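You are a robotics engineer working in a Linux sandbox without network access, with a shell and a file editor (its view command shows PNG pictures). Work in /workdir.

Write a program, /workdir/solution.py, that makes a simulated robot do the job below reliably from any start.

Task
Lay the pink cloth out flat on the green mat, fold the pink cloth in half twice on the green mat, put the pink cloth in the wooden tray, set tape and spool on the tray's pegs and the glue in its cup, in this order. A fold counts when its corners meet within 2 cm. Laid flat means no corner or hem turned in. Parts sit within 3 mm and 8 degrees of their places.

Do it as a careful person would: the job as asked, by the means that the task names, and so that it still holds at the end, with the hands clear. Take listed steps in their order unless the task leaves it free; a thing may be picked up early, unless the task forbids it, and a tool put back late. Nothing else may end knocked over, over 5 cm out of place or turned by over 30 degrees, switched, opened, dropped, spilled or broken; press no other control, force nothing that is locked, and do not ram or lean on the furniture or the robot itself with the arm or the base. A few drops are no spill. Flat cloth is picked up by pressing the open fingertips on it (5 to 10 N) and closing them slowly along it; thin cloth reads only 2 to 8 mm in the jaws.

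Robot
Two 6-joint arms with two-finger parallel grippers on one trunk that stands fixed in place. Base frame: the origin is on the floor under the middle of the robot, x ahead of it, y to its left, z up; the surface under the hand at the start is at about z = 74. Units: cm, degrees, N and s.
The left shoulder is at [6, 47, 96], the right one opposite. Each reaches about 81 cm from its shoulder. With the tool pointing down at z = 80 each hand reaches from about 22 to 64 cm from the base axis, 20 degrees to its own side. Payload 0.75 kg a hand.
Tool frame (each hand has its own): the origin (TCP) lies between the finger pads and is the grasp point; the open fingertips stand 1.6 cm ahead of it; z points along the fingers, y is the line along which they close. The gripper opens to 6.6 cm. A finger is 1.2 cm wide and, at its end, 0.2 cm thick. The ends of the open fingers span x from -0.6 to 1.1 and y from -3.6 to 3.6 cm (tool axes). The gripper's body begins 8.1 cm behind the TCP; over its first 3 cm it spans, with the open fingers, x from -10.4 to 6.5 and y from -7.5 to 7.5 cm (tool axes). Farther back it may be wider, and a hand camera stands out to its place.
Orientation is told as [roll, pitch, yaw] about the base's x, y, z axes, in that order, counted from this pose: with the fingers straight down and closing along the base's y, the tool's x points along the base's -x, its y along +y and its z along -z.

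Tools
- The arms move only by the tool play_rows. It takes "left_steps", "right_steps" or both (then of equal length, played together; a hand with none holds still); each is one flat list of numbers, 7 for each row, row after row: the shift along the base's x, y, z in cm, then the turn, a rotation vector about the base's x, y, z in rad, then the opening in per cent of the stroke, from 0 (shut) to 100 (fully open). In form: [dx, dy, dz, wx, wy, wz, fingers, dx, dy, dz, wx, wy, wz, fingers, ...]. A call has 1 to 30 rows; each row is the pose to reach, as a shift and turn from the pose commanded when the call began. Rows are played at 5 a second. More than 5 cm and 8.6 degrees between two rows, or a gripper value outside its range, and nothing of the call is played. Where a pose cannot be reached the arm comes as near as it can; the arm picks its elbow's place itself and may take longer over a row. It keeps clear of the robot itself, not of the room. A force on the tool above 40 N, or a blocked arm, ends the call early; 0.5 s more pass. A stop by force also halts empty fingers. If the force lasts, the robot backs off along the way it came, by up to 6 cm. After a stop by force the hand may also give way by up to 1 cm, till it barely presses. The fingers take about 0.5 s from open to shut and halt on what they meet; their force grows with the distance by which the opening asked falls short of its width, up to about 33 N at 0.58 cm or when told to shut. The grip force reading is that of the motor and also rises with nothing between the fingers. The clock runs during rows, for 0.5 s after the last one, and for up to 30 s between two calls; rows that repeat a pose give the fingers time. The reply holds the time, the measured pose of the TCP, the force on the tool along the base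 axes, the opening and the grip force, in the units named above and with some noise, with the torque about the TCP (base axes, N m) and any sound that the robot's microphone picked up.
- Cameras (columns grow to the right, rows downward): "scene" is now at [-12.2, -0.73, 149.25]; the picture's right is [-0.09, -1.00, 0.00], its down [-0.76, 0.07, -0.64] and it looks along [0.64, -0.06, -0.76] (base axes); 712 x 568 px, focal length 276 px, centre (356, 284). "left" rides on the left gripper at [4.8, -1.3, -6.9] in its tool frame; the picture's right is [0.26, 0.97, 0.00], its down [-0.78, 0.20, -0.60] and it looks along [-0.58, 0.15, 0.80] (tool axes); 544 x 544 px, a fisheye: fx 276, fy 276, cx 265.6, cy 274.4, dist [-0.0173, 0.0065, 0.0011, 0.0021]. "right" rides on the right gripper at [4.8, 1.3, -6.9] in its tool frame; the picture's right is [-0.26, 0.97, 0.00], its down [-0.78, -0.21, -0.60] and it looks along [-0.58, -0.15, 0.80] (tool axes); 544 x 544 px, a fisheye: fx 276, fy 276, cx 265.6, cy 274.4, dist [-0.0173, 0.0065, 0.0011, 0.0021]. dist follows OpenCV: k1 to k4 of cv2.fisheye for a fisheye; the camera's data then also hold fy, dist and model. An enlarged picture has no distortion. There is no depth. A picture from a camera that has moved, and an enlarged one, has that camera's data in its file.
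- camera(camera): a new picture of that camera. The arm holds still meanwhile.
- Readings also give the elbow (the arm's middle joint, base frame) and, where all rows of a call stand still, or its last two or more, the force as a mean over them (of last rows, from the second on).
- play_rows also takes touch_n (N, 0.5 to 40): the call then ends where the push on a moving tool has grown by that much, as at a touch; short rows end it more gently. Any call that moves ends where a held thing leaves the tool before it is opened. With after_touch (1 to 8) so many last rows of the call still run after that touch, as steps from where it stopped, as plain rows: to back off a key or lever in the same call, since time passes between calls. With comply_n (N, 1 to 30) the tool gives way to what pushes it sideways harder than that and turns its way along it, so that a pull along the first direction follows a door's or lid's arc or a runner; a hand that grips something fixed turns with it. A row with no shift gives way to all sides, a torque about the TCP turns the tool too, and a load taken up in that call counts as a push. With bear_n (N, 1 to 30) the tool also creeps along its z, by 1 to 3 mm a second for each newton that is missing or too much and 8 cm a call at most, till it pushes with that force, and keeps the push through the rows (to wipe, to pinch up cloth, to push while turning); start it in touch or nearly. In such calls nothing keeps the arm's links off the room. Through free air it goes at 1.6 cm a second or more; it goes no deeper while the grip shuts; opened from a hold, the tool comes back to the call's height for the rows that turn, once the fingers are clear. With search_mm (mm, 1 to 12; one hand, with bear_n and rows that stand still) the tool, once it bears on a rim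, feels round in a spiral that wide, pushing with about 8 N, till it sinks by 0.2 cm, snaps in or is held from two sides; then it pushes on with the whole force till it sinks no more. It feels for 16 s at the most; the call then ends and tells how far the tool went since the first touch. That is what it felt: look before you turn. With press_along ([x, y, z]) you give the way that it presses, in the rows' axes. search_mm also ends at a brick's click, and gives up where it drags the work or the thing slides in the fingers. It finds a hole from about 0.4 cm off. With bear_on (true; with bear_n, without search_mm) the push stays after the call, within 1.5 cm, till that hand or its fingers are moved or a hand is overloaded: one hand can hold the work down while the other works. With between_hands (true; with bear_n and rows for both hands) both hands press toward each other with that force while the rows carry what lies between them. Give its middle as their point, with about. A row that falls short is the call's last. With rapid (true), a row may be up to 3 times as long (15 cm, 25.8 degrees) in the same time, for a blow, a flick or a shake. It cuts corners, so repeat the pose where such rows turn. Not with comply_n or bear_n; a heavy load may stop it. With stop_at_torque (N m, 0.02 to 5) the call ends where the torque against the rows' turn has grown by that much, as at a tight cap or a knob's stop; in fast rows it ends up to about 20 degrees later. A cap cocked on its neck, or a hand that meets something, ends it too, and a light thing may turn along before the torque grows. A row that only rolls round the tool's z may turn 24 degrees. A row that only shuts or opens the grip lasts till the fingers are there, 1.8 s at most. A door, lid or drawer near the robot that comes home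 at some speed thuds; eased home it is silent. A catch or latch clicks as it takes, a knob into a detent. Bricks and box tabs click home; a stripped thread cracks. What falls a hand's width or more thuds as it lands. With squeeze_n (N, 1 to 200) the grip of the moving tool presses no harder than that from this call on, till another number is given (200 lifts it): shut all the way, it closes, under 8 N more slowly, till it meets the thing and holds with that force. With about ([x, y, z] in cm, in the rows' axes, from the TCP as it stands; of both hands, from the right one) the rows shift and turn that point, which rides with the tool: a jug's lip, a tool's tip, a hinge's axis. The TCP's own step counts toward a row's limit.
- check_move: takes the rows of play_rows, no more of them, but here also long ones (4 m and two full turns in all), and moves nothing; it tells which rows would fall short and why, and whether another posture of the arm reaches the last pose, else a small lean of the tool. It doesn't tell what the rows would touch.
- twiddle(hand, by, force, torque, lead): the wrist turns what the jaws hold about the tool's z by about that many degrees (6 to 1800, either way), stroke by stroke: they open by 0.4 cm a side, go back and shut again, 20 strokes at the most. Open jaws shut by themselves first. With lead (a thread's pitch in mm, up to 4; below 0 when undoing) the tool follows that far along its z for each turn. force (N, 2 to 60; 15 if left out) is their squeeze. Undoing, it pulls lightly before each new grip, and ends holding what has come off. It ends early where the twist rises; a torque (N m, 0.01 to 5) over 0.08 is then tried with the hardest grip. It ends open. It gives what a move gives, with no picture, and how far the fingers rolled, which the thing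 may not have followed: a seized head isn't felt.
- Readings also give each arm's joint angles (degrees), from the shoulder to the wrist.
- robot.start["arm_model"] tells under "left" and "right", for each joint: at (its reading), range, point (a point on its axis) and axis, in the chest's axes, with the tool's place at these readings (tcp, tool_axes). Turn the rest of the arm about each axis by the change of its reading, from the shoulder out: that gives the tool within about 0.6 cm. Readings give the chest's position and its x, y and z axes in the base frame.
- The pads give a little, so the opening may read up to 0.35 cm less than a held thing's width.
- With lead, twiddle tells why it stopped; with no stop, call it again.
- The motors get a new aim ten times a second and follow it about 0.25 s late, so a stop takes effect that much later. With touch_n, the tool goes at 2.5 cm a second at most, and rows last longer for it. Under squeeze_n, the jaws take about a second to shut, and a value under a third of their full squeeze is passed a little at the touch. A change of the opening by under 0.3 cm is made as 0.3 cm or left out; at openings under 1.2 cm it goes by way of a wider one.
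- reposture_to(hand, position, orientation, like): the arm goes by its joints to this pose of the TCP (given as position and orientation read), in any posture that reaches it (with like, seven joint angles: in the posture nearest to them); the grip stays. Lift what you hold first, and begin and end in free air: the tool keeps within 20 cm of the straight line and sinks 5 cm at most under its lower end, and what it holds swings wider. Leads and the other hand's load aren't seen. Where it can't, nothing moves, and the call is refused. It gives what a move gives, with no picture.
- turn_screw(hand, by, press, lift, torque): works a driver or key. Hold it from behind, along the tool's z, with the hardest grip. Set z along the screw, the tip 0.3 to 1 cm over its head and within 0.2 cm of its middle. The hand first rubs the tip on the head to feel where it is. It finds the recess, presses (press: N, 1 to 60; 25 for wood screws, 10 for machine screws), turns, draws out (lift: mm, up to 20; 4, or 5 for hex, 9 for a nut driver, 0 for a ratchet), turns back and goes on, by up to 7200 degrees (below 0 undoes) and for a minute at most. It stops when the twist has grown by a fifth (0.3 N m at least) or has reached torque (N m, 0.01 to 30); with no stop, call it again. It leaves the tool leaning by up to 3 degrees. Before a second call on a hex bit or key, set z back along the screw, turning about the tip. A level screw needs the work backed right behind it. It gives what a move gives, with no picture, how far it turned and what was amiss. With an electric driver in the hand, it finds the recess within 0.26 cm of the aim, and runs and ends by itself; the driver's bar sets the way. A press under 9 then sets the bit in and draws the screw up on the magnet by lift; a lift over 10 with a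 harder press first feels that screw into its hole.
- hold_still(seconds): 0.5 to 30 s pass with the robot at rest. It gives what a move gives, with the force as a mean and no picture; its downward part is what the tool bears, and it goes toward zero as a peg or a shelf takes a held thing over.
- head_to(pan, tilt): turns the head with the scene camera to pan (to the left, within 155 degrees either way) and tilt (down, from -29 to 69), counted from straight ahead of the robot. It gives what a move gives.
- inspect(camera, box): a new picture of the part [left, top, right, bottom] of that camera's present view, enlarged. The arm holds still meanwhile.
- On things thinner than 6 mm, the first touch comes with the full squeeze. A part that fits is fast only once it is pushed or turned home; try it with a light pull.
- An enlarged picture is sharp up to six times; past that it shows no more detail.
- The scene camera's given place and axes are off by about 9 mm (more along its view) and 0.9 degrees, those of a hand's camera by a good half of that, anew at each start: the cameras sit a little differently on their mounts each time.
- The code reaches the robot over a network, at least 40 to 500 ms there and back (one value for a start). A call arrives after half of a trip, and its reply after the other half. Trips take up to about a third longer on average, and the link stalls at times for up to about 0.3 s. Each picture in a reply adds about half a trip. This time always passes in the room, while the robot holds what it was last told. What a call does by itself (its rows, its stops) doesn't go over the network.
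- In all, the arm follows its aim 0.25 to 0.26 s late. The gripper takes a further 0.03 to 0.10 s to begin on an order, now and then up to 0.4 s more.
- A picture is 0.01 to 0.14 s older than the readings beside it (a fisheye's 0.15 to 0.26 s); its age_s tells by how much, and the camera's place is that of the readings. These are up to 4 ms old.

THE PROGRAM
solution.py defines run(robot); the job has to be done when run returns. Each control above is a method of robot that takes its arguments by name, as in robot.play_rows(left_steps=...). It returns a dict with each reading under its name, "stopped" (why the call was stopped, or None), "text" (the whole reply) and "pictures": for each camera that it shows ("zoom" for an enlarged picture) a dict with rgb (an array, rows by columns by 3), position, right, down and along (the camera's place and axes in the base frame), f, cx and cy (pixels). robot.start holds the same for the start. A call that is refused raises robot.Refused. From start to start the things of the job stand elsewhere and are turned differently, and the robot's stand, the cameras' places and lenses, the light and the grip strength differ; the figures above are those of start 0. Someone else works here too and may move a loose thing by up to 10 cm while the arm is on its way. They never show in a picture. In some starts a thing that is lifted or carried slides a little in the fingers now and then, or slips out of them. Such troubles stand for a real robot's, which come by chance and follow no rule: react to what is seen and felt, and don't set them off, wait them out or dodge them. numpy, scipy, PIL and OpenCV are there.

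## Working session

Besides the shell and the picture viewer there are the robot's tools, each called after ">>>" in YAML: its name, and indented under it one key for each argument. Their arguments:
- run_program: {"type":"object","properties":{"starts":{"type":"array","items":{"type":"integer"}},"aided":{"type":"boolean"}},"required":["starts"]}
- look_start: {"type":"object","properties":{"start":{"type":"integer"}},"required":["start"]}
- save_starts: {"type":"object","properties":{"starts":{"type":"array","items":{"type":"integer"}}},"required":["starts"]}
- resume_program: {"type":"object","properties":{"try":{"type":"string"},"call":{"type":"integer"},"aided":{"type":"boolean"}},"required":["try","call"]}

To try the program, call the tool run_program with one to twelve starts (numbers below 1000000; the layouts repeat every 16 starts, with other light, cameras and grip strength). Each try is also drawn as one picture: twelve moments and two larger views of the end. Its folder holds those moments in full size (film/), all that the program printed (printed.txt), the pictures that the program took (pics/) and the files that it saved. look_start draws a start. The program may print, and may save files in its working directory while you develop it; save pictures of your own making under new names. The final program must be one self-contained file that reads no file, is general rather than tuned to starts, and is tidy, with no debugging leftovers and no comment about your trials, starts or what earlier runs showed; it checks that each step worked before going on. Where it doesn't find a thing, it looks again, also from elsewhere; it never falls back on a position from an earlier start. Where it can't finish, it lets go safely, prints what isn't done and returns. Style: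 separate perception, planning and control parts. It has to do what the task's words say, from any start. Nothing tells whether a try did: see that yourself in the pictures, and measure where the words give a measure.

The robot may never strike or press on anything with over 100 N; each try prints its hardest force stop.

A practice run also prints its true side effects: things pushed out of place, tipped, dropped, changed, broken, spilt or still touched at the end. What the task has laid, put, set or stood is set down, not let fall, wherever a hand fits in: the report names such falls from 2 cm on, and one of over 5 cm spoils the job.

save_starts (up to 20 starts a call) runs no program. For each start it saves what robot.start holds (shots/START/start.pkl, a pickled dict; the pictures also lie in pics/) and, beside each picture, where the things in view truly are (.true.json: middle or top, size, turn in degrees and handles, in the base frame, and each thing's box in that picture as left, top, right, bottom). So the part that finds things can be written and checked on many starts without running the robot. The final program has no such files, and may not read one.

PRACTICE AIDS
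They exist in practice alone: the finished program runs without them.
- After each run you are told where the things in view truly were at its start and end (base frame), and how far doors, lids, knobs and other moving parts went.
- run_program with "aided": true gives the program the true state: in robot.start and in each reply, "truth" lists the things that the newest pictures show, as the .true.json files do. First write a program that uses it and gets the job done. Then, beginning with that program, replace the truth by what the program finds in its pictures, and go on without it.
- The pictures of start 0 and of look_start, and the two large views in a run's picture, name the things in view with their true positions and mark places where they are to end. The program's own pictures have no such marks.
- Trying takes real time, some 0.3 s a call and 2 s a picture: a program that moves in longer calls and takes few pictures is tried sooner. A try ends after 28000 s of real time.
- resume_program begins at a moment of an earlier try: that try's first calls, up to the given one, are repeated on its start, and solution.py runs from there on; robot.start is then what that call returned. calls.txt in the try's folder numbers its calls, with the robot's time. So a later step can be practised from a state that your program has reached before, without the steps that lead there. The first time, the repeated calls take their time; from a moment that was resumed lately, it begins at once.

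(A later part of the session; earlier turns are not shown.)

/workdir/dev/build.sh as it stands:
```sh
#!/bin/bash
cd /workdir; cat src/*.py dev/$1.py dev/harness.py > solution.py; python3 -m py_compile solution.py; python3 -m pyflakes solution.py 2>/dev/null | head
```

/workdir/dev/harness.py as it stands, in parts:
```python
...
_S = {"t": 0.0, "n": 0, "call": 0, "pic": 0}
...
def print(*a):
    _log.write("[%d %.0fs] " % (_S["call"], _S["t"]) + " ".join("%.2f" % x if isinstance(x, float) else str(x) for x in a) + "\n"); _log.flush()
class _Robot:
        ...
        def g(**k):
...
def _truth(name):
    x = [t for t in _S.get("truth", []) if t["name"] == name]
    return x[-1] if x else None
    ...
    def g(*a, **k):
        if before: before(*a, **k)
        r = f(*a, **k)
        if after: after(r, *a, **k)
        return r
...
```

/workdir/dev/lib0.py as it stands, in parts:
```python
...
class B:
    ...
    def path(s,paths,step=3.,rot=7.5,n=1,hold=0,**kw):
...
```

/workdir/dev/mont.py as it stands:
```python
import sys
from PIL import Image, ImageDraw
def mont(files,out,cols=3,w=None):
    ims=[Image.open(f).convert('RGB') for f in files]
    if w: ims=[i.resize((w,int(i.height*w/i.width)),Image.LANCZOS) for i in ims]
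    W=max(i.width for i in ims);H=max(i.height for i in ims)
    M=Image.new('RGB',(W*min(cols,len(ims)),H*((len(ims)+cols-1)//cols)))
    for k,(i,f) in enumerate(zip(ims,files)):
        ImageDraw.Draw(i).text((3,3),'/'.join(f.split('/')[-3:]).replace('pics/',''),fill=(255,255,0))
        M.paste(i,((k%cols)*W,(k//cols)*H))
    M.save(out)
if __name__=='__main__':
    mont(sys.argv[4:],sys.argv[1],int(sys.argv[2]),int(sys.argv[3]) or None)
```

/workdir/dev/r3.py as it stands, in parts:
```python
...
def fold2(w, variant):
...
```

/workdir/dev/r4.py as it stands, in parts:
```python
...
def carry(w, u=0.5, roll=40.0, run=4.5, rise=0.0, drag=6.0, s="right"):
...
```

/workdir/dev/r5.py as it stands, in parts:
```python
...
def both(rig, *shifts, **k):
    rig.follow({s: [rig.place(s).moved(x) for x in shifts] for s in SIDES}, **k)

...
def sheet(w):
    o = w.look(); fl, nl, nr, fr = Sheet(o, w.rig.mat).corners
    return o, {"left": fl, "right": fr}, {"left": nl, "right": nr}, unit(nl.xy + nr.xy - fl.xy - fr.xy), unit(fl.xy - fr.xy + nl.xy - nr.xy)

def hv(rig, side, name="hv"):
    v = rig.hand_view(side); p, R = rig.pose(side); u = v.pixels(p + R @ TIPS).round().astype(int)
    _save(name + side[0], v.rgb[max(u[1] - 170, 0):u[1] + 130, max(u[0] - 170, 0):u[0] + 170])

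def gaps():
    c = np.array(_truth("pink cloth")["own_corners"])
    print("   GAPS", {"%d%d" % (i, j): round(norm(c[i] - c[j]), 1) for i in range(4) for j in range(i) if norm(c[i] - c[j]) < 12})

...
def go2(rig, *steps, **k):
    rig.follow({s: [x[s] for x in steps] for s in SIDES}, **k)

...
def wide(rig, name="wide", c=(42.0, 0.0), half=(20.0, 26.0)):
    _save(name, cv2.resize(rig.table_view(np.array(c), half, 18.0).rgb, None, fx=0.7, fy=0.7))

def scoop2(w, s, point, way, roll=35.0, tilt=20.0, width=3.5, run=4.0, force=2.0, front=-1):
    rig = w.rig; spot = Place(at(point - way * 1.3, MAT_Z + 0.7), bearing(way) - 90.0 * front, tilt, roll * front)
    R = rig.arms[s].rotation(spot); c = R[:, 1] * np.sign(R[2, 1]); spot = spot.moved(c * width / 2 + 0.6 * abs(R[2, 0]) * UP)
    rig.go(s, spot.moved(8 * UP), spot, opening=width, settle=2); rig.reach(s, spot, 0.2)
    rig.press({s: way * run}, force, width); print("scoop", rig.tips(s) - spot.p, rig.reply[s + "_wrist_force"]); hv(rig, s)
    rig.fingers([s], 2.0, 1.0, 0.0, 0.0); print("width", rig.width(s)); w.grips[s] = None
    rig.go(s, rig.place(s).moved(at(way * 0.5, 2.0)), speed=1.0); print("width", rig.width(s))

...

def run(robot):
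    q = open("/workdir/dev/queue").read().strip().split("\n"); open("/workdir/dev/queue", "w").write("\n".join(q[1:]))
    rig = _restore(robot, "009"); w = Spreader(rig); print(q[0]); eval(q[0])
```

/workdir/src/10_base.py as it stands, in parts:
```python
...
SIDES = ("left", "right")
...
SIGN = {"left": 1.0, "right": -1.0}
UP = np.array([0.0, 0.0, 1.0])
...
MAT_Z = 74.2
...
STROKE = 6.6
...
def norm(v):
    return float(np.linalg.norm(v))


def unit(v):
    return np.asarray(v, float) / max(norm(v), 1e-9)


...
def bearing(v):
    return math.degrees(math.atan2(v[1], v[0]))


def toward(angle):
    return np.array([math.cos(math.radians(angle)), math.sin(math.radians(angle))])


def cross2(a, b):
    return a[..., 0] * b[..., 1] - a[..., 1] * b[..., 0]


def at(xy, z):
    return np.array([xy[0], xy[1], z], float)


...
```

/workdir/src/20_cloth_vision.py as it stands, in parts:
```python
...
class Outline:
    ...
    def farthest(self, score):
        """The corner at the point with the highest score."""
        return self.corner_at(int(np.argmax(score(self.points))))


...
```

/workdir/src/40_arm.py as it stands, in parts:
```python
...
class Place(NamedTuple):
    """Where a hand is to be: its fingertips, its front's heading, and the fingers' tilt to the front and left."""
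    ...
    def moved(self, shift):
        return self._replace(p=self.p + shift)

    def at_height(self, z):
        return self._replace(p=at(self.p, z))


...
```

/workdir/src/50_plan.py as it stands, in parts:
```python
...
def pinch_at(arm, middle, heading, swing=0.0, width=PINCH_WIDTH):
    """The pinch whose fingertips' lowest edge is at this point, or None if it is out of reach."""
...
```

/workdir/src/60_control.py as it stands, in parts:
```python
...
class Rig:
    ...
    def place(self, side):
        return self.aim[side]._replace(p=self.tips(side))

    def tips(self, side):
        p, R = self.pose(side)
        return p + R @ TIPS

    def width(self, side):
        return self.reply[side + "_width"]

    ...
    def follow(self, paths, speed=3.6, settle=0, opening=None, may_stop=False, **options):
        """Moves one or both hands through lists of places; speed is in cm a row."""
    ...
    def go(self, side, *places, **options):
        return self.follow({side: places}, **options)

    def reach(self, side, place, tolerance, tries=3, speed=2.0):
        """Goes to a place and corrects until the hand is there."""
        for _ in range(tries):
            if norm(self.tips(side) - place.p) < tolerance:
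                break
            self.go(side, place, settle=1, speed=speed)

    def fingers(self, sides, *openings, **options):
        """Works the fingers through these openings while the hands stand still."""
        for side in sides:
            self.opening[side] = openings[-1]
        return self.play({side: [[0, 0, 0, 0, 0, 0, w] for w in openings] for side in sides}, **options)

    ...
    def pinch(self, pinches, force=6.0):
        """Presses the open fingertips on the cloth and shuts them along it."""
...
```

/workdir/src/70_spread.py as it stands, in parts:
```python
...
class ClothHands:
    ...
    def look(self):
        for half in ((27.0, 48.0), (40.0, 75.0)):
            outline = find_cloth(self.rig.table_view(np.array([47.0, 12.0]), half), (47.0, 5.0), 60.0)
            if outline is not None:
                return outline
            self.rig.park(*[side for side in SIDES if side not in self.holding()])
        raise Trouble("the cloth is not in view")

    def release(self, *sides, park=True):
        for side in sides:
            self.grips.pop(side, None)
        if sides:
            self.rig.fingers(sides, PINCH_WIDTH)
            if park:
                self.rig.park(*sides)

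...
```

View /tmp/m.png

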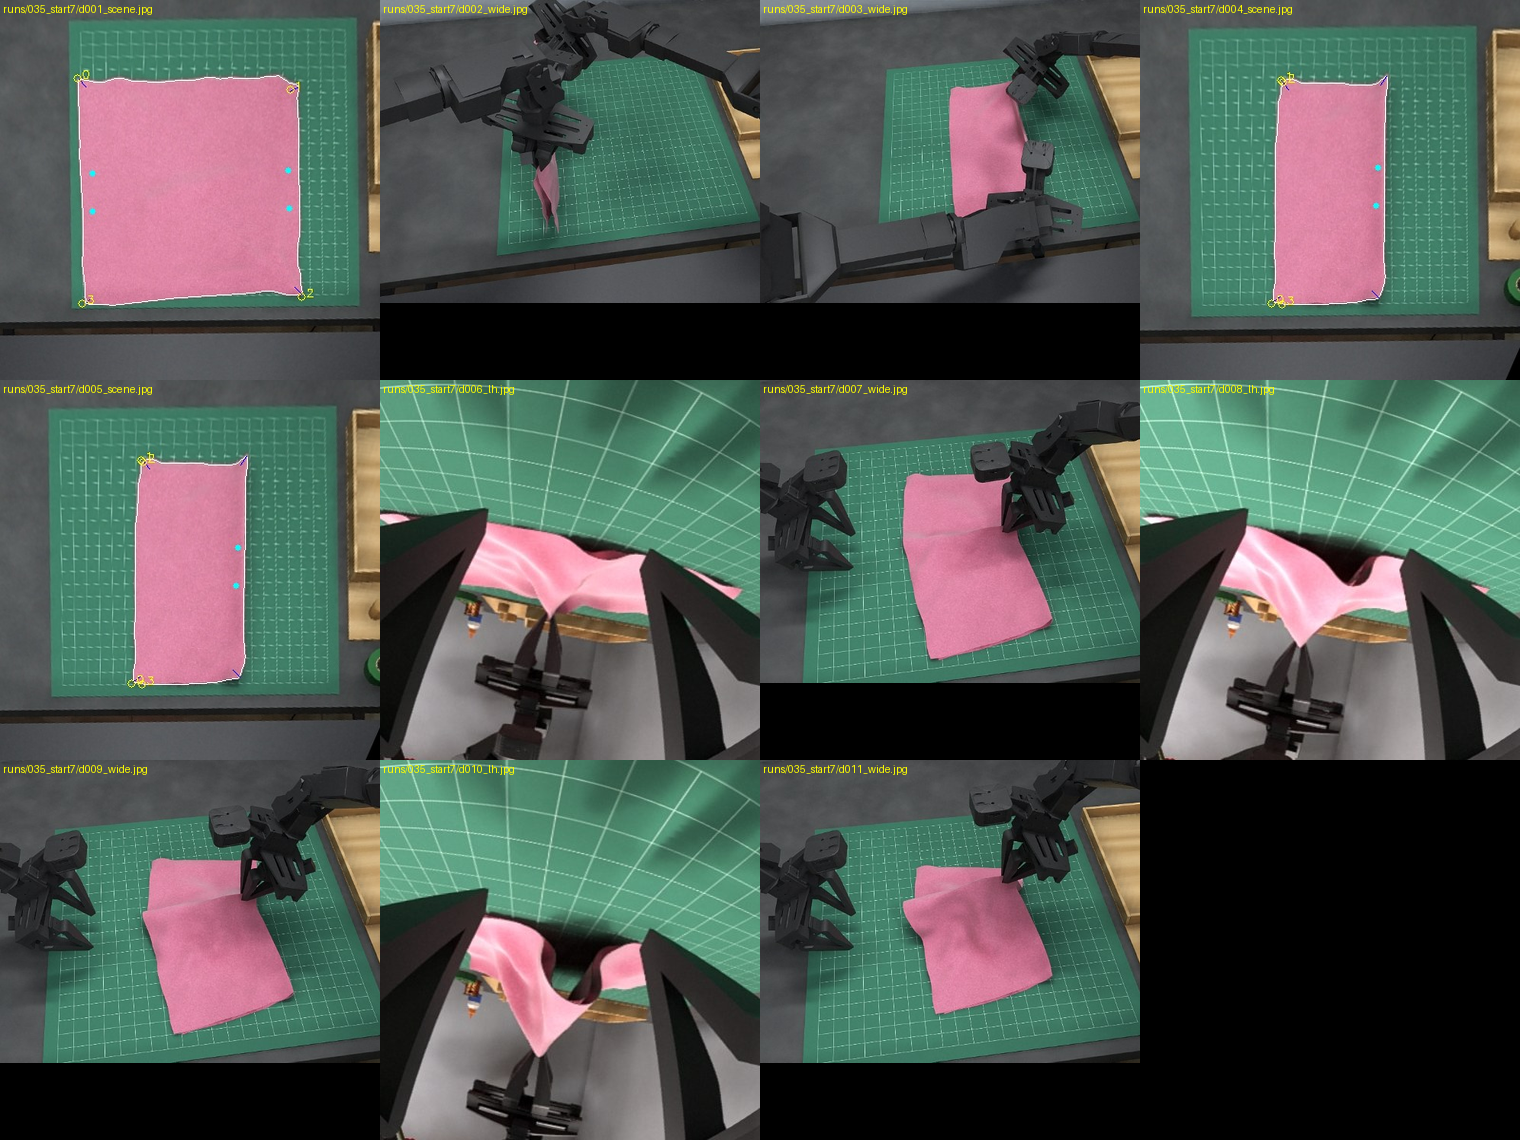

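```bash
cd /workdir; python3 - <<'E'
s=open('dev/r5.py').read()
j=s.index('def run(')
s=s[:j]+'''def fold2(w, inset=0.9, h=7.5, tl=28.0, zl=0.8, along=14.0, way=160.0, end=(41.0, -11.0), drag=5.0, roll=25.0, pics=True):
    rig = w.rig; o, far, near, down, left = sheet(w); s = "right"
    C, M = ((x["left"].xy + x["right"].xy) / 2 for x in (far, near)); e = toward(bearing(far["left"].xy - far["right"].xy) + 90)
    C = o.farthest(lambda p: -(p - C) @ e - 3 * np.abs(cross2(e, p - C))).xy
    p = pinch_at(rig.arms[s], C + e * inset, bearing(-e), 0, 6.0)
    rig.go(s, p.place.moved(8 * UP), opening=6.0); rig.pinch({s: p}); w.grips[s] = p
    rig.go(s, p.place.moved(at(e * 0, h)), speed=1.5, settle=2); print(rig.width(s))
    o, far, near, down, left = sheet(w); gaps(); mid = (near["left"].xy + near["right"].xy) / 2; R = rig.tips(s)[:2]; e = unit(mid - R); print("mid", mid, R)
    spot = Place(at(R + e * math.sqrt(along ** 2 - (h - zl) ** 2 * 0.5), MAT_Z + zl), bearing(-e), tl)
    rig.go("left", spot.moved(at(e * 3, 14)), spot.moved(at(e * 3, 6)), opening=STROKE, settle=1)
    if pics: hv(rig, "left")
    rig.go("left", spot, speed=1.5, settle=1); rig.reach("left", spot, 0.25); print("left err", rig.tips("left") - spot.p)
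    if pics: hv(rig, "left")
    rig.fingers(["left"], *np.linspace(5.5, 0, 6), 0.0); print("width", rig.width("left")); w.grips["left"] = None
    if pics: hv(rig, "left"); wide(rig)
    c = np.array(_truth("pink cloth")["own_corners"])[:, :2] + _S["shift"]; print("corner distances", np.linalg.norm(c - rig.tips("left")[:2], axis=1))
    L, R = rig.tips("left"), rig.tips("right"); span = along; way0 = bearing(L - R) % 360; aims = dict(rig.aim); end = np.array(end)
    def places(m, z, wy, r=0.0):
        return {s: Place(at(m + SIGN[s] * toward(wy) * span / 2, MAT_Z + z), aims[s].heading + wy - way0, aims[s].tilt, r) for s in SIDES}
    m = (L + R)[:2] / 2; back = toward(way - 90); m0 = end + back * (14.5 + drag)
    go2(rig, places(m, h + 2, way0), places(m, 19.5, way0), places(m0, 17.5, way), settle=3, speed=2.5); print([rig.width(s) for s in SIDES])
    if pics: wide(rig); gaps()
    go2(rig, places(end + 7 * back, 3.5, way, roll), places(end, 1.2, way, roll), speed=2.0, settle=1)
    if pics: wide(rig); gaps()
    rig.fingers(SIDES, 2.5); both(rig, at(-2.5 * back, 2.5), at(-2.5 * back, 8), speed=1.5)
    rig.follow({s: [rig.place(s)._replace(roll=0.0).moved(np.array([0, SIGN[s] * 12, 4]))] for s in SIDES})
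    w.release(*SIDES); w.look(); gaps(); wide(rig, c=(45, -5), half=(16, 16))

'''+s[j:]
open('dev/r5.py','w').write(s)
E
dev/build.sh r5; echo "fold2(w)" > dev/queue
```

```text
(no output)
```

>>> resume_program:
  try: "019_start7"
  call: 76
  aided: true

```text
start 7: the program ran to its end; ended at 260 s after 28 calls; force stops 0; side effects: none; picture: runs/036_start7/film.png
truly, at the start (base frame, cm): pink cloth middle [47.5, 32.1, 76.5], its own corners [[36.7, 33.5, 74.3], [43.6, 27.7, 74.1], [43.6, 23.8, 74.6], [50.9, 37.3, 74.1]], 20% lying open; green mat top [49.0, -10.0, 74.2], turned -90.0 degrees; wooden tray top [56.0, -47.0, 74.5], turned -90.0 degrees; narrow green tape roll middle [29.9, -39.7, 74.8], turned -175.0 degrees; copper wire spool middle [30.6, -46.9, 76.0], turned 172.0 degrees; small white glue bottle middle [30.0, -54.9, 78.7], turned -167.0 degrees; wooden tray middle [51.5, -47.0, 75.7], turned -90.0 degrees
truly, at the end (base frame, cm): pink cloth middle [41.7, -7.4, 74.8], its own corners [[34.9, 2.5, 74.3], [38.0, -0.1, 74.2], [33.3, 0.1, 74.3], [34.4, 2.0, 74.4]], 25% lying open; green mat top [49.0, -10.0, 74.2], turned -90.0 degrees; wooden tray top [56.0, -47.0, 74.5], turned -90.0 degrees; narrow green tape roll middle [29.9, -39.7, 74.8], turned -175.0 degrees; copper wire spool middle [30.6, -46.9, 76.0], turned 172.0 degrees; small white glue bottle middle [30.0, -54.9, 78.7], turned -167.0 degrees; wooden tray middle [51.5, -47.0, 75.7], turned -90.0 degrees
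```

```bash
cd /workdir; cat runs/036_start7/log.txt; python3 dev/mont.py /tmp/m.png 5 340 runs/036_start7/d0*.jpg
```

```text
[1 204s] fold2(w)
[2 204s]   look d001_scene.jpg cover 0.50 [[31.1, 11.5, 74.3], [32.0, -23.7, 75.3], [31.5, -24.2, 75.5], [31.1, 11.1, 74.4]] 0.51
[5 219s]   pinch right [47.2 -4.4] head 1 tilt 2 swing 0 err [-0.1 -0.4 -0.1] roll 0.8 w 0.31 F [-1.2, -0.9, 8.6]
[6 221s] 0.31
[7 221s]   look d002_scene.jpg cover 0.42 [[34.4, 8.8, 74.3], [35.2, -21.1, 75.4], [34.8, -21.6, 75.6], [34.4, 8.4, 74.4]] 0.41
[7 221s]    GAPS {'21': 0.7, '30': 0.4}
[7 221s] mid [34.7 -4.8] [47.3 -4.5]
[13 232s] left err [-0.1  0.1 -0.4]
[15 240s] width 0.36
[17 240s] corner distances [12.6 11.8 12.1 12.2]
[18 245s] [0.34, 0.31]
[19 245s]    GAPS {'10': 2.9, '20': 3.5, '21': 3.1, '30': 2.8, '31': 5.0, '32': 5.9}
[21 249s]    GAPS {'10': 4.0, '20': 2.7, '21': 4.8, '30': 0.9, '31': 4.1, '32': 1.9}
[27 259s]   look d009_scene.jpg cover 0.26 [[34.9, 2.5, 74.3], [38.0, -0.1, 74.2], [33.3, 0.1, 74.3], [34.4, 2.0, 74.4]] 0.25
[27 259s]    GAPS {'10': 4.0, '20': 2.9, '21': 4.7, '30': 0.7, '31': 4.2, '32': 2.2}
[28 259s] real time 146
```

View /tmp/m.png

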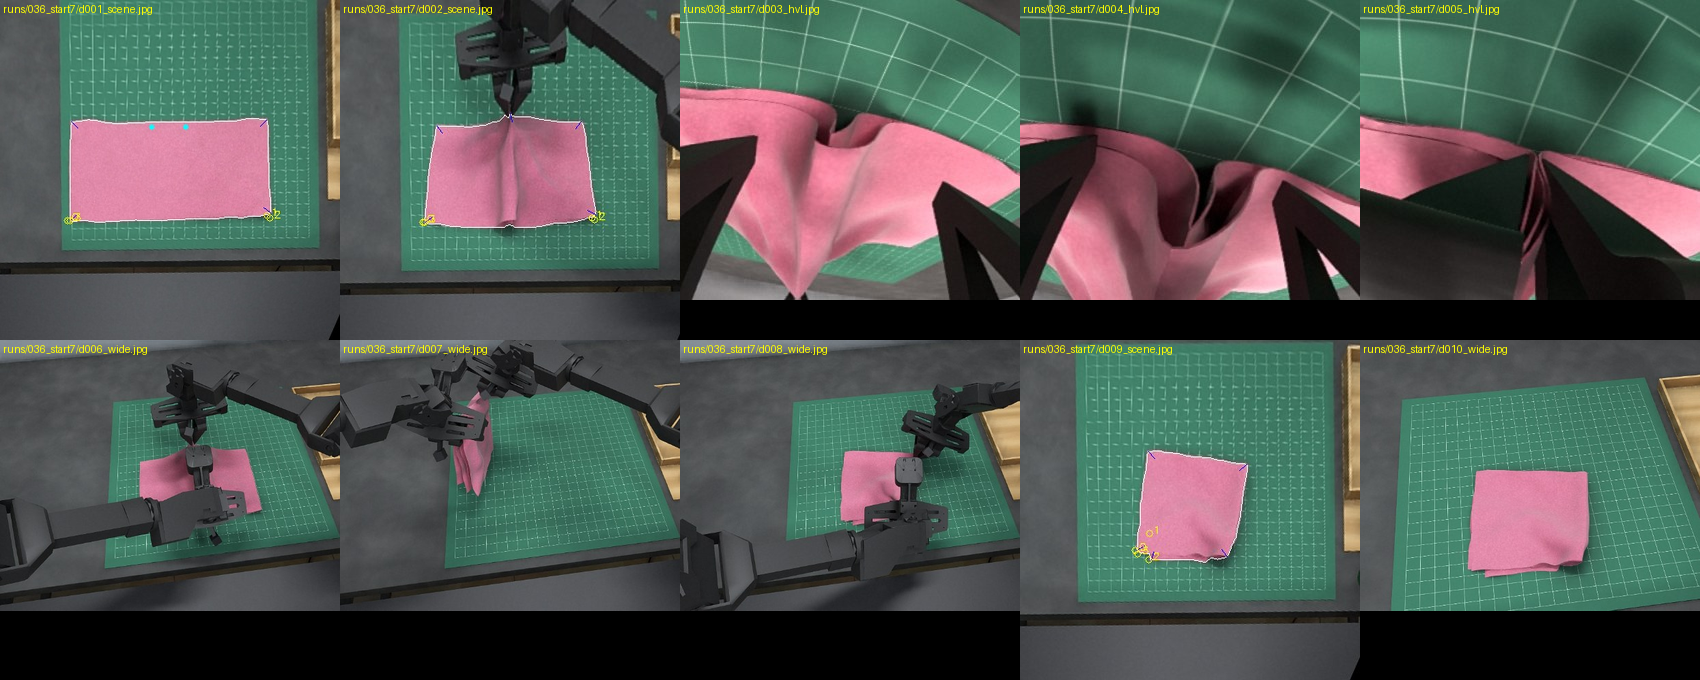

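```bash
cd /workdir; python3 - <<'E'
s=open('dev/r5.py').read()
s=s.replace("drag=5.0, roll=25.0, pics=True):","drag=5.0, roll=25.0, pics=False, skew=0.0, top=17.5, stretch=0.0, speed=2.0):")
s=s.replace("span = along; way0","span = along + stretch; way0")
s=s.replace("back = toward(way - 90); m0 = end + back * (14.5 + drag)","back = toward(way - 90 + skew); m0 = end + back * (14.5 + drag)")
s=s.replace("places(m, h + 2, way0), places(m, 19.5, way0), places(m0, 17.5, way)","places(m, h + 2, way0), places(m, top + (2 if top > 15 else 0), way0), places(m0, top, way)")
s=s.replace("""    if pics: wide(rig); gaps()
    go2(rig, places(end + 7 * back, 3.5, way, roll), places(end, 1.2, way, roll), speed=2.0, settle=1)""","""    wide(rig, c=(40, 0), half=(16, 16)); gaps()
    go2(rig, places(end + (drag + 2) * back, 4.0, way, roll), places(end, 1.2, way, roll), speed=speed, settle=1)""")
s=s.replace('''    print("   GAPS", {''','''    print("   GAPS", c[:, :2] - c[0, :2] if norm(c[0] - c[2]) < 12 and 0 else "", {''')
open('dev/r5.py','w').write(s)
E
dev/build.sh r5; cat > dev/queue <<'E'
fold2(w, h=6.0, skew=35.0, drag=9.0, end=(43.0, -13.0), top=16.5)
fold2(w, h=6.0, skew=0.0, drag=10.0, end=(40.0, -14.0), stretch=0.8, top=16.5)
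fold2(w, h=6.0, skew=15.0, drag=13.0, end=(42.0, -16.0), top=11.5, way=170.0)
E
```

```text
(no output)
```

>>> resume_program:
  try: "019_start7"
  call: 76
  aided: true

```text
start 7: the program ran to its end; ended at 254 s after 22 calls; force stops 0; side effects: none; picture: runs/037_start7/film.png
truly, at the start (base frame, cm): pink cloth middle [47.5, 32.1, 76.5], its own corners [[36.7, 33.5, 74.3], [43.6, 27.7, 74.1], [43.6, 23.8, 74.6], [50.9, 37.3, 74.1]], 20% lying open; green mat top [49.0, -10.0, 74.2], turned -90.0 degrees; wooden tray top [56.0, -47.0, 74.5], turned -90.0 degrees; narrow green tape roll middle [29.9, -39.7, 74.8], turned -175.0 degrees; copper wire spool middle [30.6, -46.9, 76.0], turned 172.0 degrees; small white glue bottle middle [30.0, -54.9, 78.7], turned -167.0 degrees; wooden tray middle [51.5, -47.0, 75.7], turned -90.0 degrees
truly, at the end (base frame, cm): pink cloth middle [43.6, -8.4, 75.0], its own corners [[38.0, 2.0, 74.4], [36.7, 1.2, 74.3], [35.0, -0.4, 74.3], [39.8, 1.7, 74.3]], 25% lying open; green mat top [49.0, -10.0, 74.2], turned -90.0 degrees; wooden tray top [56.0, -47.0, 74.5], turned -90.0 degrees; narrow green tape roll middle [29.9, -39.7, 74.8], turned -175.0 degrees; copper wire spool middle [30.6, -46.9, 76.0], turned 172.0 degrees; small white glue bottle middle [30.0, -54.9, 78.7], turned -167.0 degrees; wooden tray middle [51.5, -47.0, 75.7], turned -90.0 degrees
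```

>>> resume_program:
  try: "019_start7"
  call: 76
  aided: true

```text
start 7: the program ran to its end; ended at 255 s after 24 calls; force stops 0; side effects: none; picture: runs/038_start7/film.png
truly, at the start (base frame, cm): pink cloth middle [47.5, 32.1, 76.5], its own corners [[36.7, 33.5, 74.3], [43.6, 27.7, 74.1], [43.6, 23.8, 74.6], [50.9, 37.3, 74.1]], 20% lying open; green mat top [49.0, -10.0, 74.2], turned -90.0 degrees; wooden tray top [56.0, -47.0, 74.5], turned -90.0 degrees; narrow green tape roll middle [29.9, -39.7, 74.8], turned -175.0 degrees; copper wire spool middle [30.6, -46.9, 76.0], turned 172.0 degrees; small white glue bottle middle [30.0, -54.9, 78.7], turned -167.0 degrees; wooden tray middle [51.5, -47.0, 75.7], turned -90.0 degrees
truly, at the end (base frame, cm): pink cloth middle [42.2, -8.8, 74.5], its own corners [[37.8, 2.5, 74.3], [37.5, 2.0, 74.3], [36.8, 0.8, 74.3], [37.7, 2.0, 74.5]], 27% lying open; green mat top [49.0, -10.0, 74.2], turned -90.0 degrees; wooden tray top [56.0, -47.0, 74.5], turned -90.0 degrees; narrow green tape roll middle [29.9, -39.7, 74.8], turned -175.0 degrees; copper wire spool middle [30.6, -46.9, 76.0], turned 172.0 degrees; small white glue bottle middle [30.0, -54.9, 78.7], turned -167.0 degrees; wooden tray middle [51.5, -47.0, 75.7], turned -90.0 degrees
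```

>>> resume_program:
  try: "019_start7"
  call: 76
  aided: true

```text
start 7: the program ran to its end; ended at 249 s after 20 calls; force stops 0; side effects: none; picture: runs/039_start7/film.png
truly, at the start (base frame, cm): pink cloth middle [47.5, 32.1, 76.5], its own corners [[36.7, 33.5, 74.3], [43.6, 27.7, 74.1], [43.6, 23.8, 74.6], [50.9, 37.3, 74.1]], 20% lying open; green mat top [49.0, -10.0, 74.2], turned -90.0 degrees; wooden tray top [56.0, -47.0, 74.5], turned -90.0 degrees; narrow green tape roll middle [29.9, -39.7, 74.8], turned -175.0 degrees; copper wire spool middle [30.6, -46.9, 76.0], turned 172.0 degrees; small white glue bottle middle [30.0, -54.9, 78.7], turned -167.0 degrees; wooden tray middle [51.5, -47.0, 75.7], turned -90.0 degrees
truly, at the end (base frame, cm): pink cloth middle [42.5, -11.1, 75.1], its own corners [[36.6, 0.0, 76.4], [35.6, -2.8, 74.9], [35.5, -3.8, 75.2], [35.0, -2.1, 76.6]], 24% lying open; green mat top [49.0, -10.0, 74.2], turned -90.0 degrees; wooden tray top [56.0, -47.0, 74.5], turned -90.0 degrees; narrow green tape roll middle [29.9, -39.7, 74.8], turned -175.0 degrees; copper wire spool middle [30.6, -46.9, 76.0], turned 172.0 degrees; small white glue bottle middle [30.0, -54.9, 78.7], turned -167.0 degrees; wooden tray middle [51.5, -47.0, 75.7], turned -90.0 degrees
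```

```bash
cd /workdir; for r in 037 038 039; do grep -v "look\|pinch" runs/${r}_start7/log.txt; done; python3 dev/mont.py /tmp/m.png 4 340 runs/03[789]_start7/d00[2-5]*.jpg
```

```text
[1 204s] fold2(w, h=6.0, skew=35.0, drag=9.0, end=(43.0, -13.0), top=16.5)
[7 222s] 0.31
[8 222s]    GAPS  {'21': 0.6, '30': 0.5}
[8 222s] mid [33.9 -4.9] [47.1 -4.7]
[11 230s] left err [-0.2 -0.   0.1]
[12 234s] width 0.29
[12 234s] corner distances [17.7 16.3 16.7 17.2]
[13 238s] [0.31, 0.31]
[14 238s]    GAPS  {'10': 4.1, '20': 5.0, '21': 2.5, '30': 4.2, '31': 7.4, '32': 8.4}
[21 253s]    GAPS  {'10': 1.5, '20': 3.8, '21': 2.3, '30': 1.8, '31': 3.1, '32': 5.2}
[22 253s] real time 118
[1 204s] fold2(w, h=6.0, skew=0.0, drag=10.0, end=(40.0, -14.0), stretch=0.8, top=16.5)
[7 222s] 0.31
[8 222s]    GAPS  {'21': 0.6, '30': 0.4}
[8 222s] mid [33.8 -5. ] [47.  -4.8]
[13 232s] left err [ 0.  -0.1  0.3]
[14 235s] width 0.29
[14 235s] corner distances [17.7 16.4 16.8 17.3]
[15 239s] [0.29, 0.31]
[16 239s]    GAPS  {'10': 2.4, '20': 3.1, '21': 2.0, '30': 3.6, '31': 5.6, '32': 6.1}
[23 254s]    GAPS  {'10': 0.6, '20': 2.0, '21': 1.4, '30': 0.5, '31': 0.3, '32': 1.5}
[24 254s] real time 120
[1 204s] fold2(w, h=6.0, skew=15.0, drag=13.0, end=(42.0, -16.0), top=11.5, way=170.0)
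[6 220s] 0.21
[7 220s]    GAPS  {'21': 0.6, '30': 0.8}
[7 220s] mid [34.3 -4.5] [47.1 -4.4]
[9 227s] left err [0.2 0.1 0.1]
[10 230s] width 1.04
[10 230s] corner distances [17.3 16.  16.4 16.5]
[11 234s] [1.04, 0.21]
[12 234s]    GAPS  {'10': 4.0, '20': 3.9, '21': 0.7, '30': 2.4, '31': 6.2, '32': 5.9}
[19 249s]    GAPS  {'10': 3.3, '20': 4.1, '21': 1.0, '30': 2.6, '31': 1.9, '32': 2.3}
[20 249s] real time 99
```

View /tmp/m.png

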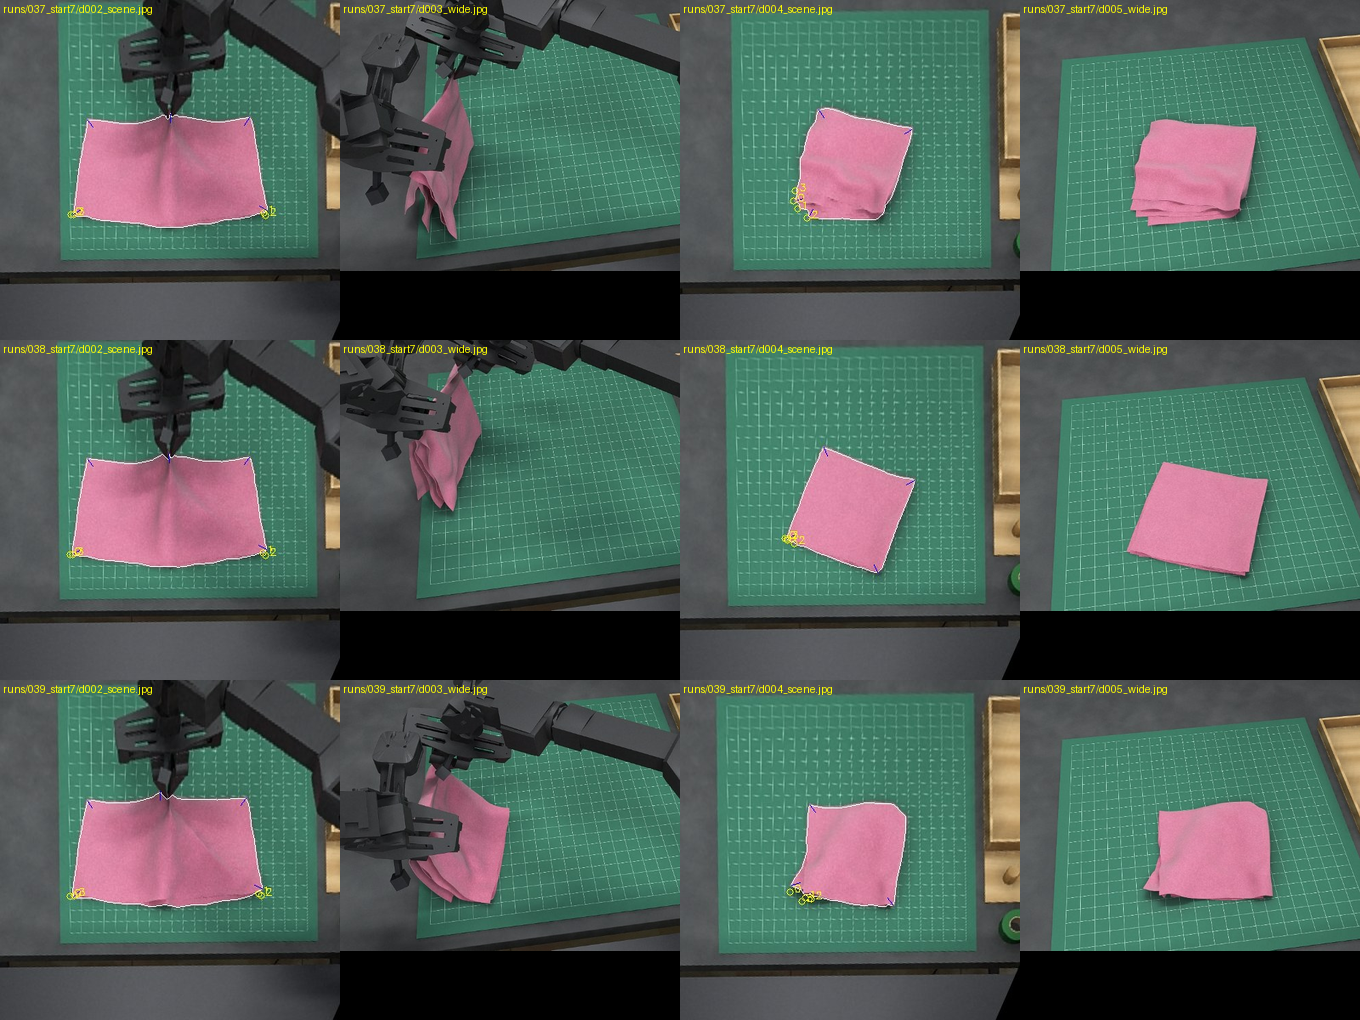

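```bash
cd /workdir; python3 - <<'E'
import re,glob,sys
sys.path.insert(0,'dev')
from mont import mont
fs=[]
for s in range(12):
    L=open(f'runs/009_start{s}/log.txt').read().split('\n')
    got=[]
    for i,l in enumerate(L):
        if 'flat?' in l:
            m=re.search(r'look (\S+) cover ([\d.]+)',L[i-1])
            if m and float(m.group(2))>0.66:
                prev=[x for x in L[:i] if 'LAY_FLAT' in x or 'take' in x][-1]
                if 'LAY_FLAT' in prev: got.append((m.group(1),m.group(2),l.split(']')[0]))
    print(s,got)
    fs+=[f'runs/009_start{s}/{g[0]}' for g in got[:2]]
mont(fs,'/tmp/m.png',6,300)
E
```

```text
0 [('d007_scene.jpg', '0.88', '[50 130s'), ('d013_scene.jpg', '0.83', '[77 195s'), ('d016_scene.jpg', '0.86', '[91 235s'), ('d019_scene.jpg', '0.89', '[105 275s'), ('d022_scene.jpg', '0.90', '[119 315s'), ('d025_scene.jpg', '0.90', '[134 356s')]
1 [('d009_scene.jpg', '0.95', '[61 155s'), ('d012_scene.jpg', '0.84', '[75 191s'), ('d015_scene.jpg', '0.76', '[90 230s')]
2 [('d015_scene.jpg', '0.67', '[86 229s'), ('d018_scene.jpg', '0.71', '[101 276s')]
3 [('d009_scene.jpg', '0.80', '[61 160s'), ('d012_scene.jpg', '0.80', '[76 202s'), ('d020_scene.jpg', '0.80', '[118 336s'), ('d023_scene.jpg', '0.83', '[133 377s')]
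4 [('d011_scene.jpg', '0.77', '[64 149s'), ('d019_scene.jpg', '0.72', '[108 278s'), ('d028_scene.jpg', '0.76', '[156 414s')]
5 [('d009_scene.jpg', '0.84', '[60 158s'), ('d012_scene.jpg', '0.84', '[73 194s'), ('d015_scene.jpg', '0.81', '[86 229s'), ('d018_scene.jpg', '0.76', '[101 270s'), ('d024_scene.jpg', '0.84', '[134 370s')]
6 [('d009_scene.jpg', '0.89', '[60 164s'), ('d012_scene.jpg', '0.67', '[74 201s'), ('d018_scene.jpg', '0.84', '[108 309s'), ('d021_scene.jpg', '0.78', '[124 355s')]
7 [('d009_scene.jpg', '0.97', '[59 161s')]
8 [('d011_scene.jpg', '0.79', '[63 161s'), ('d014_scene.jpg', '0.78', '[78 199s'), ('d020_scene.jpg', '0.94', '[111 302s'), ('d023_scene.jpg', '0.89', '[125 337s')]
9 [('d009_scene.jpg', '0.96', '[64 164s'), ('d012_scene.jpg', '0.77', '[77 199s'), ('d018_scene.jpg', '0.87', '[109 295s'), ('d021_scene.jpg', '0.84', '[123 332s'), ('d024_scene.jpg', '0.84', '[137 370s')]
10 [('d009_scene.jpg', '0.68', '[62 161s')]
11 []
```

View /tmp/m.png

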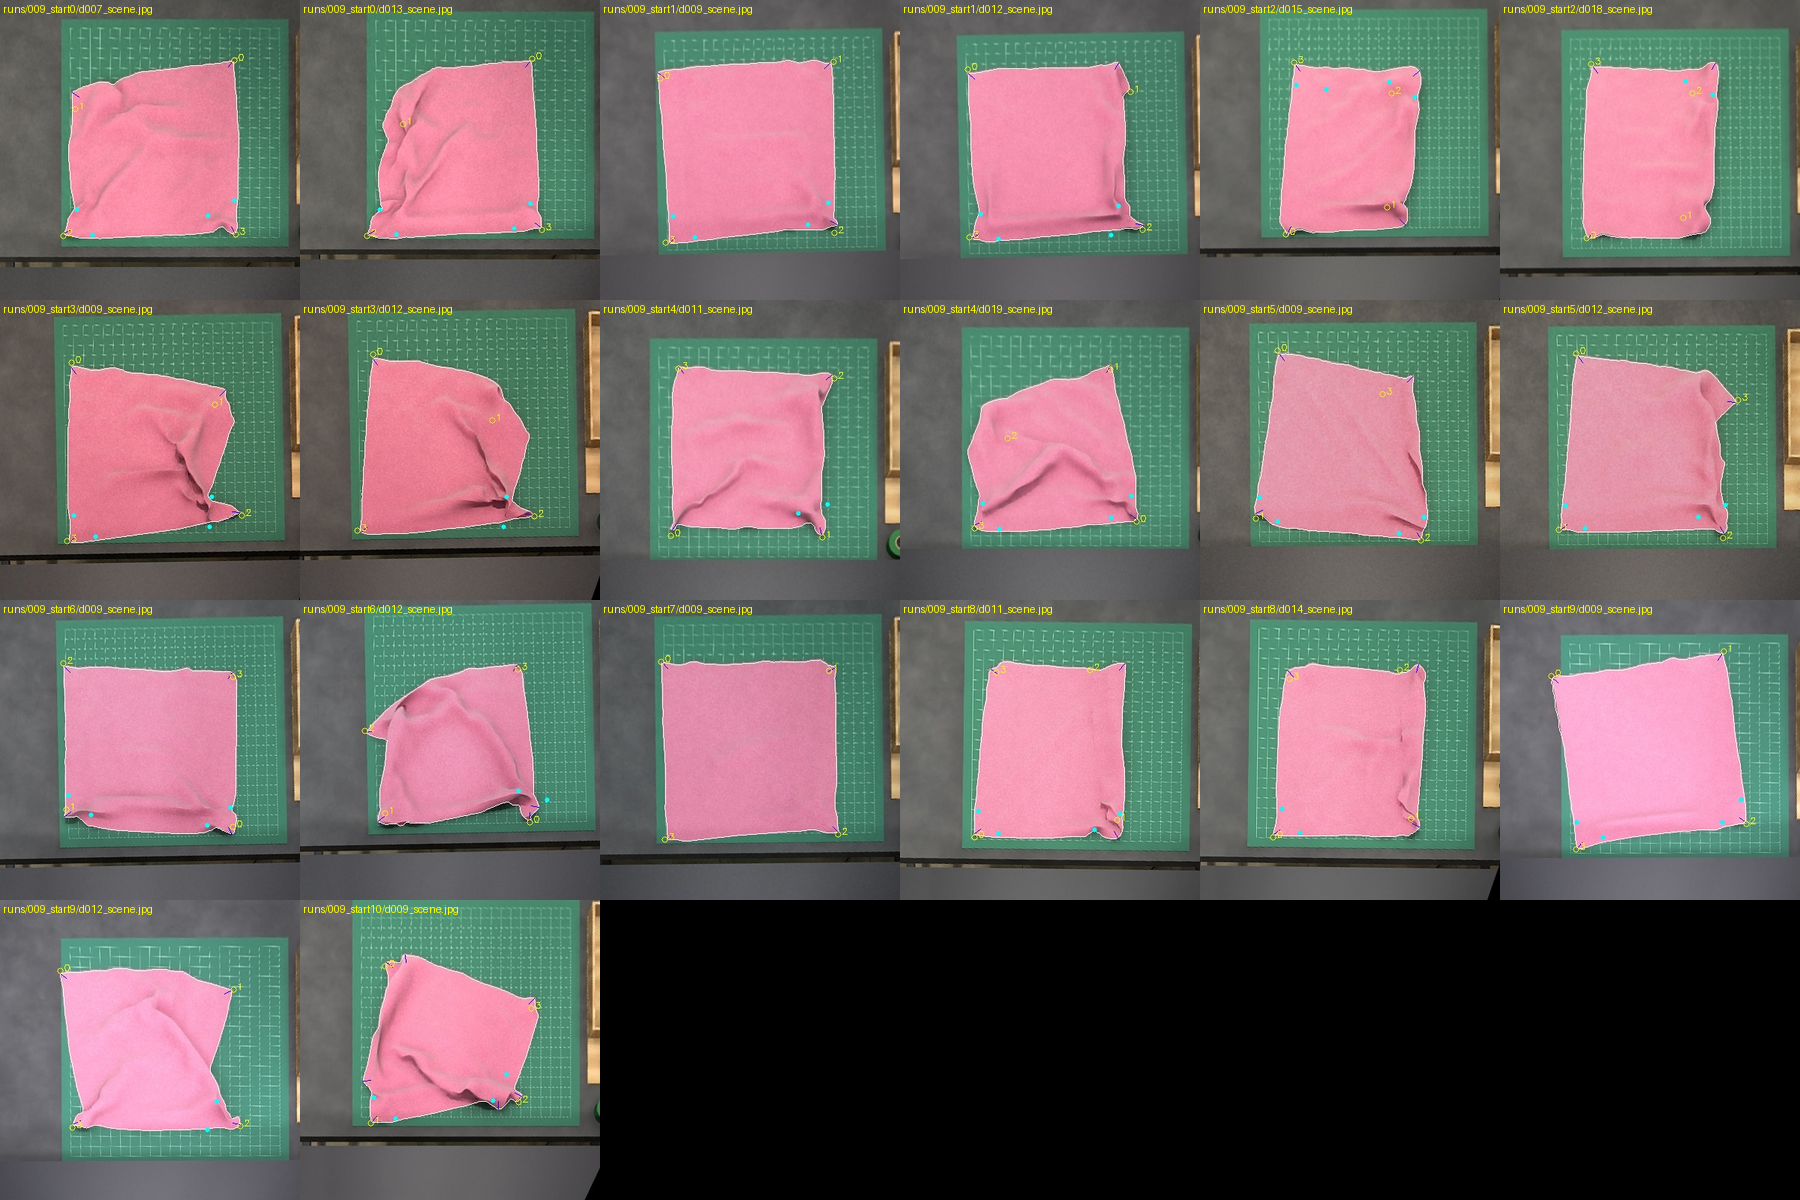

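```bash
cd /workdir; tail -3 runs/038_start7/calls.txt; python3 - <<'E'
s=open('dev/r5.py').read()
j=s.index('def run(')
s=s[:j]+'''def carry(w, z=7.0, roll=40.0, run=4.5, tray=(55.7, -45.1), over=1.0):
    rig = w.rig; o, far, near, down, left = sheet(w); s = "right"; gaps()
    a = (near["right"].xy + far["right"].xy) / 2; way = toward(bearing(far["right"].xy - near["right"].xy) + 90)
    scoop2(w, s, a, way, roll, 0.0, 3.5, run, front=1); gaps2(w)
    p = rig.place(s); tx, ty = tray
    path = [p.at_height(MAT_Z + z).moved(at(way * z * 0.3, 0)), Place(at((tx, -20), MAT_Z + z), 10.0, 0.0, 30.0), Place(at((tx, ty + 13), MAT_Z + z), 0.0, 0.0, 30.0)]
    rig.go(s, *path, speed=2.0, settle=1); wide(rig, c=(52, -35), half=(18, 25)); gaps()
    low = Place(at((tx, ty - 6.25 - over), 74.5 + 1.3), 0.0, 0.0, 30.0)
    rig.go(s, low.moved([0, 7, 3.5]), low, speed=1.5, settle=1); wide(rig, c=(52, -45), half=(15, 15)); gaps(); hv(rig, s)
    rig.fingers([s], 2.0); rig.go(s, low.moved([0, -2.0, 1.5]), low.moved([0, -3.5, 5.0]), low.moved([0, -3.5, 12.0])._replace(roll=0.0), speed=1.0)
    w.release(s); wide(rig, c=(52, -45), half=(15, 15)); gaps()

def gaps2(w):
    wide(w.rig, c=(45, -10), half=(16, 16)); gaps()

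'''+s[j:]
open('dev/r5.py','w').write(s)
E
dev/build.sh r5; cat > dev/queue <<'E'
carry(w, z=7.0)
carry(w, z=17.0)
E
```

```text
98 254.0 s play_rows
99 254.2 s inspect
100 254.8 s inspect
```

>>> resume_program:
  try: "038_start7"
  call: 99
  aided: true

```text
start 7: the program ran to its end; ended at 292 s after 19 calls; force stops 1, the hardest at 40 N; side effects: none; picture: runs/040_start7/film.png
truly, at the start (base frame, cm): pink cloth middle [47.5, 32.1, 76.5], its own corners [[36.7, 33.5, 74.3], [43.6, 27.7, 74.1], [43.6, 23.8, 74.6], [50.9, 37.3, 74.1]], 20% lying open; green mat top [49.0, -10.0, 74.2], turned -90.0 degrees; wooden tray top [56.0, -47.0, 74.5], turned -90.0 degrees; narrow green tape roll middle [29.9, -39.7, 74.8], turned -175.0 degrees; copper wire spool middle [30.6, -46.9, 76.0], turned 172.0 degrees; small white glue bottle middle [30.0, -54.9, 78.7], turned -167.0 degrees; wooden tray middle [51.5, -47.0, 75.7], turned -90.0 degrees
truly, at the end (base frame, cm): pink cloth middle [54.5, -47.3, 74.7], its own corners [[46.8, -38.0, 74.6], [46.6, -38.2, 74.6], [46.3, -38.8, 74.6], [46.8, -38.6, 74.9]], 27% lying open; green mat top [49.0, -10.0, 74.2], turned -90.0 degrees; wooden tray top [56.0, -47.0, 74.5], turned -90.0 degrees; narrow green tape roll middle [29.9, -39.7, 74.8], turned -175.0 degrees; copper wire spool middle [30.6, -46.9, 76.0], turned 172.0 degrees; small white glue bottle middle [30.0, -54.9, 78.7], turned -167.0 degrees; wooden tray middle [51.5, -47.0, 75.7], turned -90.0 degrees
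```

>>> resume_program:
  try: "038_start7"
  call: 99
  aided: true

```text
start 7: the program ran to its end; ended at 289 s after 19 calls; force stops 1, the hardest at 40 N; side effects: none; picture: runs/041_start7/film.png
truly, at the start (base frame, cm): pink cloth middle [47.5, 32.1, 76.5], its own corners [[36.7, 33.5, 74.3], [43.6, 27.7, 74.1], [43.6, 23.8, 74.6], [50.9, 37.3, 74.1]], 20% lying open; green mat top [49.0, -10.0, 74.2], turned -90.0 degrees; wooden tray top [56.0, -47.0, 74.5], turned -90.0 degrees; narrow green tape roll middle [29.9, -39.7, 74.8], turned -175.0 degrees; copper wire spool middle [30.6, -46.9, 76.0], turned 172.0 degrees; small white glue bottle middle [30.0, -54.9, 78.7], turned -167.0 degrees; wooden tray middle [51.5, -47.0, 75.7], turned -90.0 degrees
truly, at the end (base frame, cm): pink cloth middle [54.5, -47.3, 74.7], its own corners [[47.4, -37.7, 74.6], [47.4, -37.7, 74.6], [46.1, -39.0, 74.6], [47.3, -38.3, 75.0]], 27% lying open; green mat top [49.0, -10.0, 74.2], turned -90.0 degrees; wooden tray top [56.0, -47.0, 74.5], turned -90.0 degrees; narrow green tape roll middle [29.9, -39.7, 74.8], turned -175.0 degrees; copper wire spool middle [30.6, -46.9, 76.0], turned 172.0 degrees; small white glue bottle middle [30.0, -54.9, 78.7], turned -167.0 degrees; wooden tray middle [51.5, -47.0, 75.7], turned -90.0 degrees
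```

```bash
cd /workdir; for r in 040 041; do grep -v "look\|pinch" runs/${r}_start7/log.txt; done; python3 dev/mont.py /tmp/m.png 6 300 runs/04[01]_start7/d00[2-7]*.jpg
```

```text
[1 256s] carry(w, z=7.0)
[2 256s]    GAPS  {'10': 0.6, '20': 2.0, '21': 1.4, '30': 0.5, '31': 0.3, '32': 1.5}
[5 265s]    STOP stopped in row 18 (right hand): the force on the tool passed its limit at 40 N (the readings are from after the stop); the commanded pose is now the measured one
[5 265s] scoop [ 1.2  1.3 -0.7] [2.2, 0.6, 1.8]
[7 272s] width 0.31
[8 273s] width 0.31
[9 273s]    GAPS  {'10': 0.6, '20': 2.0, '21': 1.4, '30': 0.6, '31': 0.3, '32': 1.5}
[11 278s]    GAPS  {'10': 0.5, '20': 1.8, '21': 1.3, '30': 0.7, '31': 0.4, '32': 1.4}
[13 282s]    GAPS  {'10': 0.2, '20': 0.9, '21': 0.7, '30': 0.7, '31': 0.5, '32': 0.7}
[19 292s]    GAPS  {'10': 0.3, '20': 0.9, '21': 0.7, '30': 0.7, '31': 0.5, '32': 0.6}
[19 292s] real time 181
[1 256s] carry(w, z=17.0)
[2 256s]    GAPS  {'10': 0.6, '20': 2.0, '21': 1.4, '30': 0.5, '31': 0.3, '32': 1.5}
[5 265s]    STOP stopped in row 18 (right hand): the force on the tool passed its limit at 40 N (the readings are from after the stop); the commanded pose is now the measured one
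[5 265s] scoop [ 1.2  1.3 -0.7] [3.0, 1.2, 0.2]
[7 267s] width 0.26
[8 268s] width 0.26
[9 268s]    GAPS  {'10': 0.5, '20': 1.9, '21': 1.4, '30': 0.5, '31': 0.3, '32': 1.5}
[11 274s]    GAPS  {'10': 1.3, '20': 4.5, '21': 3.1, '30': 0.4, '31': 1.1, '32': 4.2}
[13 279s]    GAPS  {'10': 0.1, '20': 1.9, '21': 2.0, '30': 0.6, '31': 0.7, '32': 1.6}
[19 288s]    GAPS  {'10': 0.0, '20': 1.8, '21': 1.8, '30': 0.7, '31': 0.7, '32': 1.4}
[19 288s] real time 82
```

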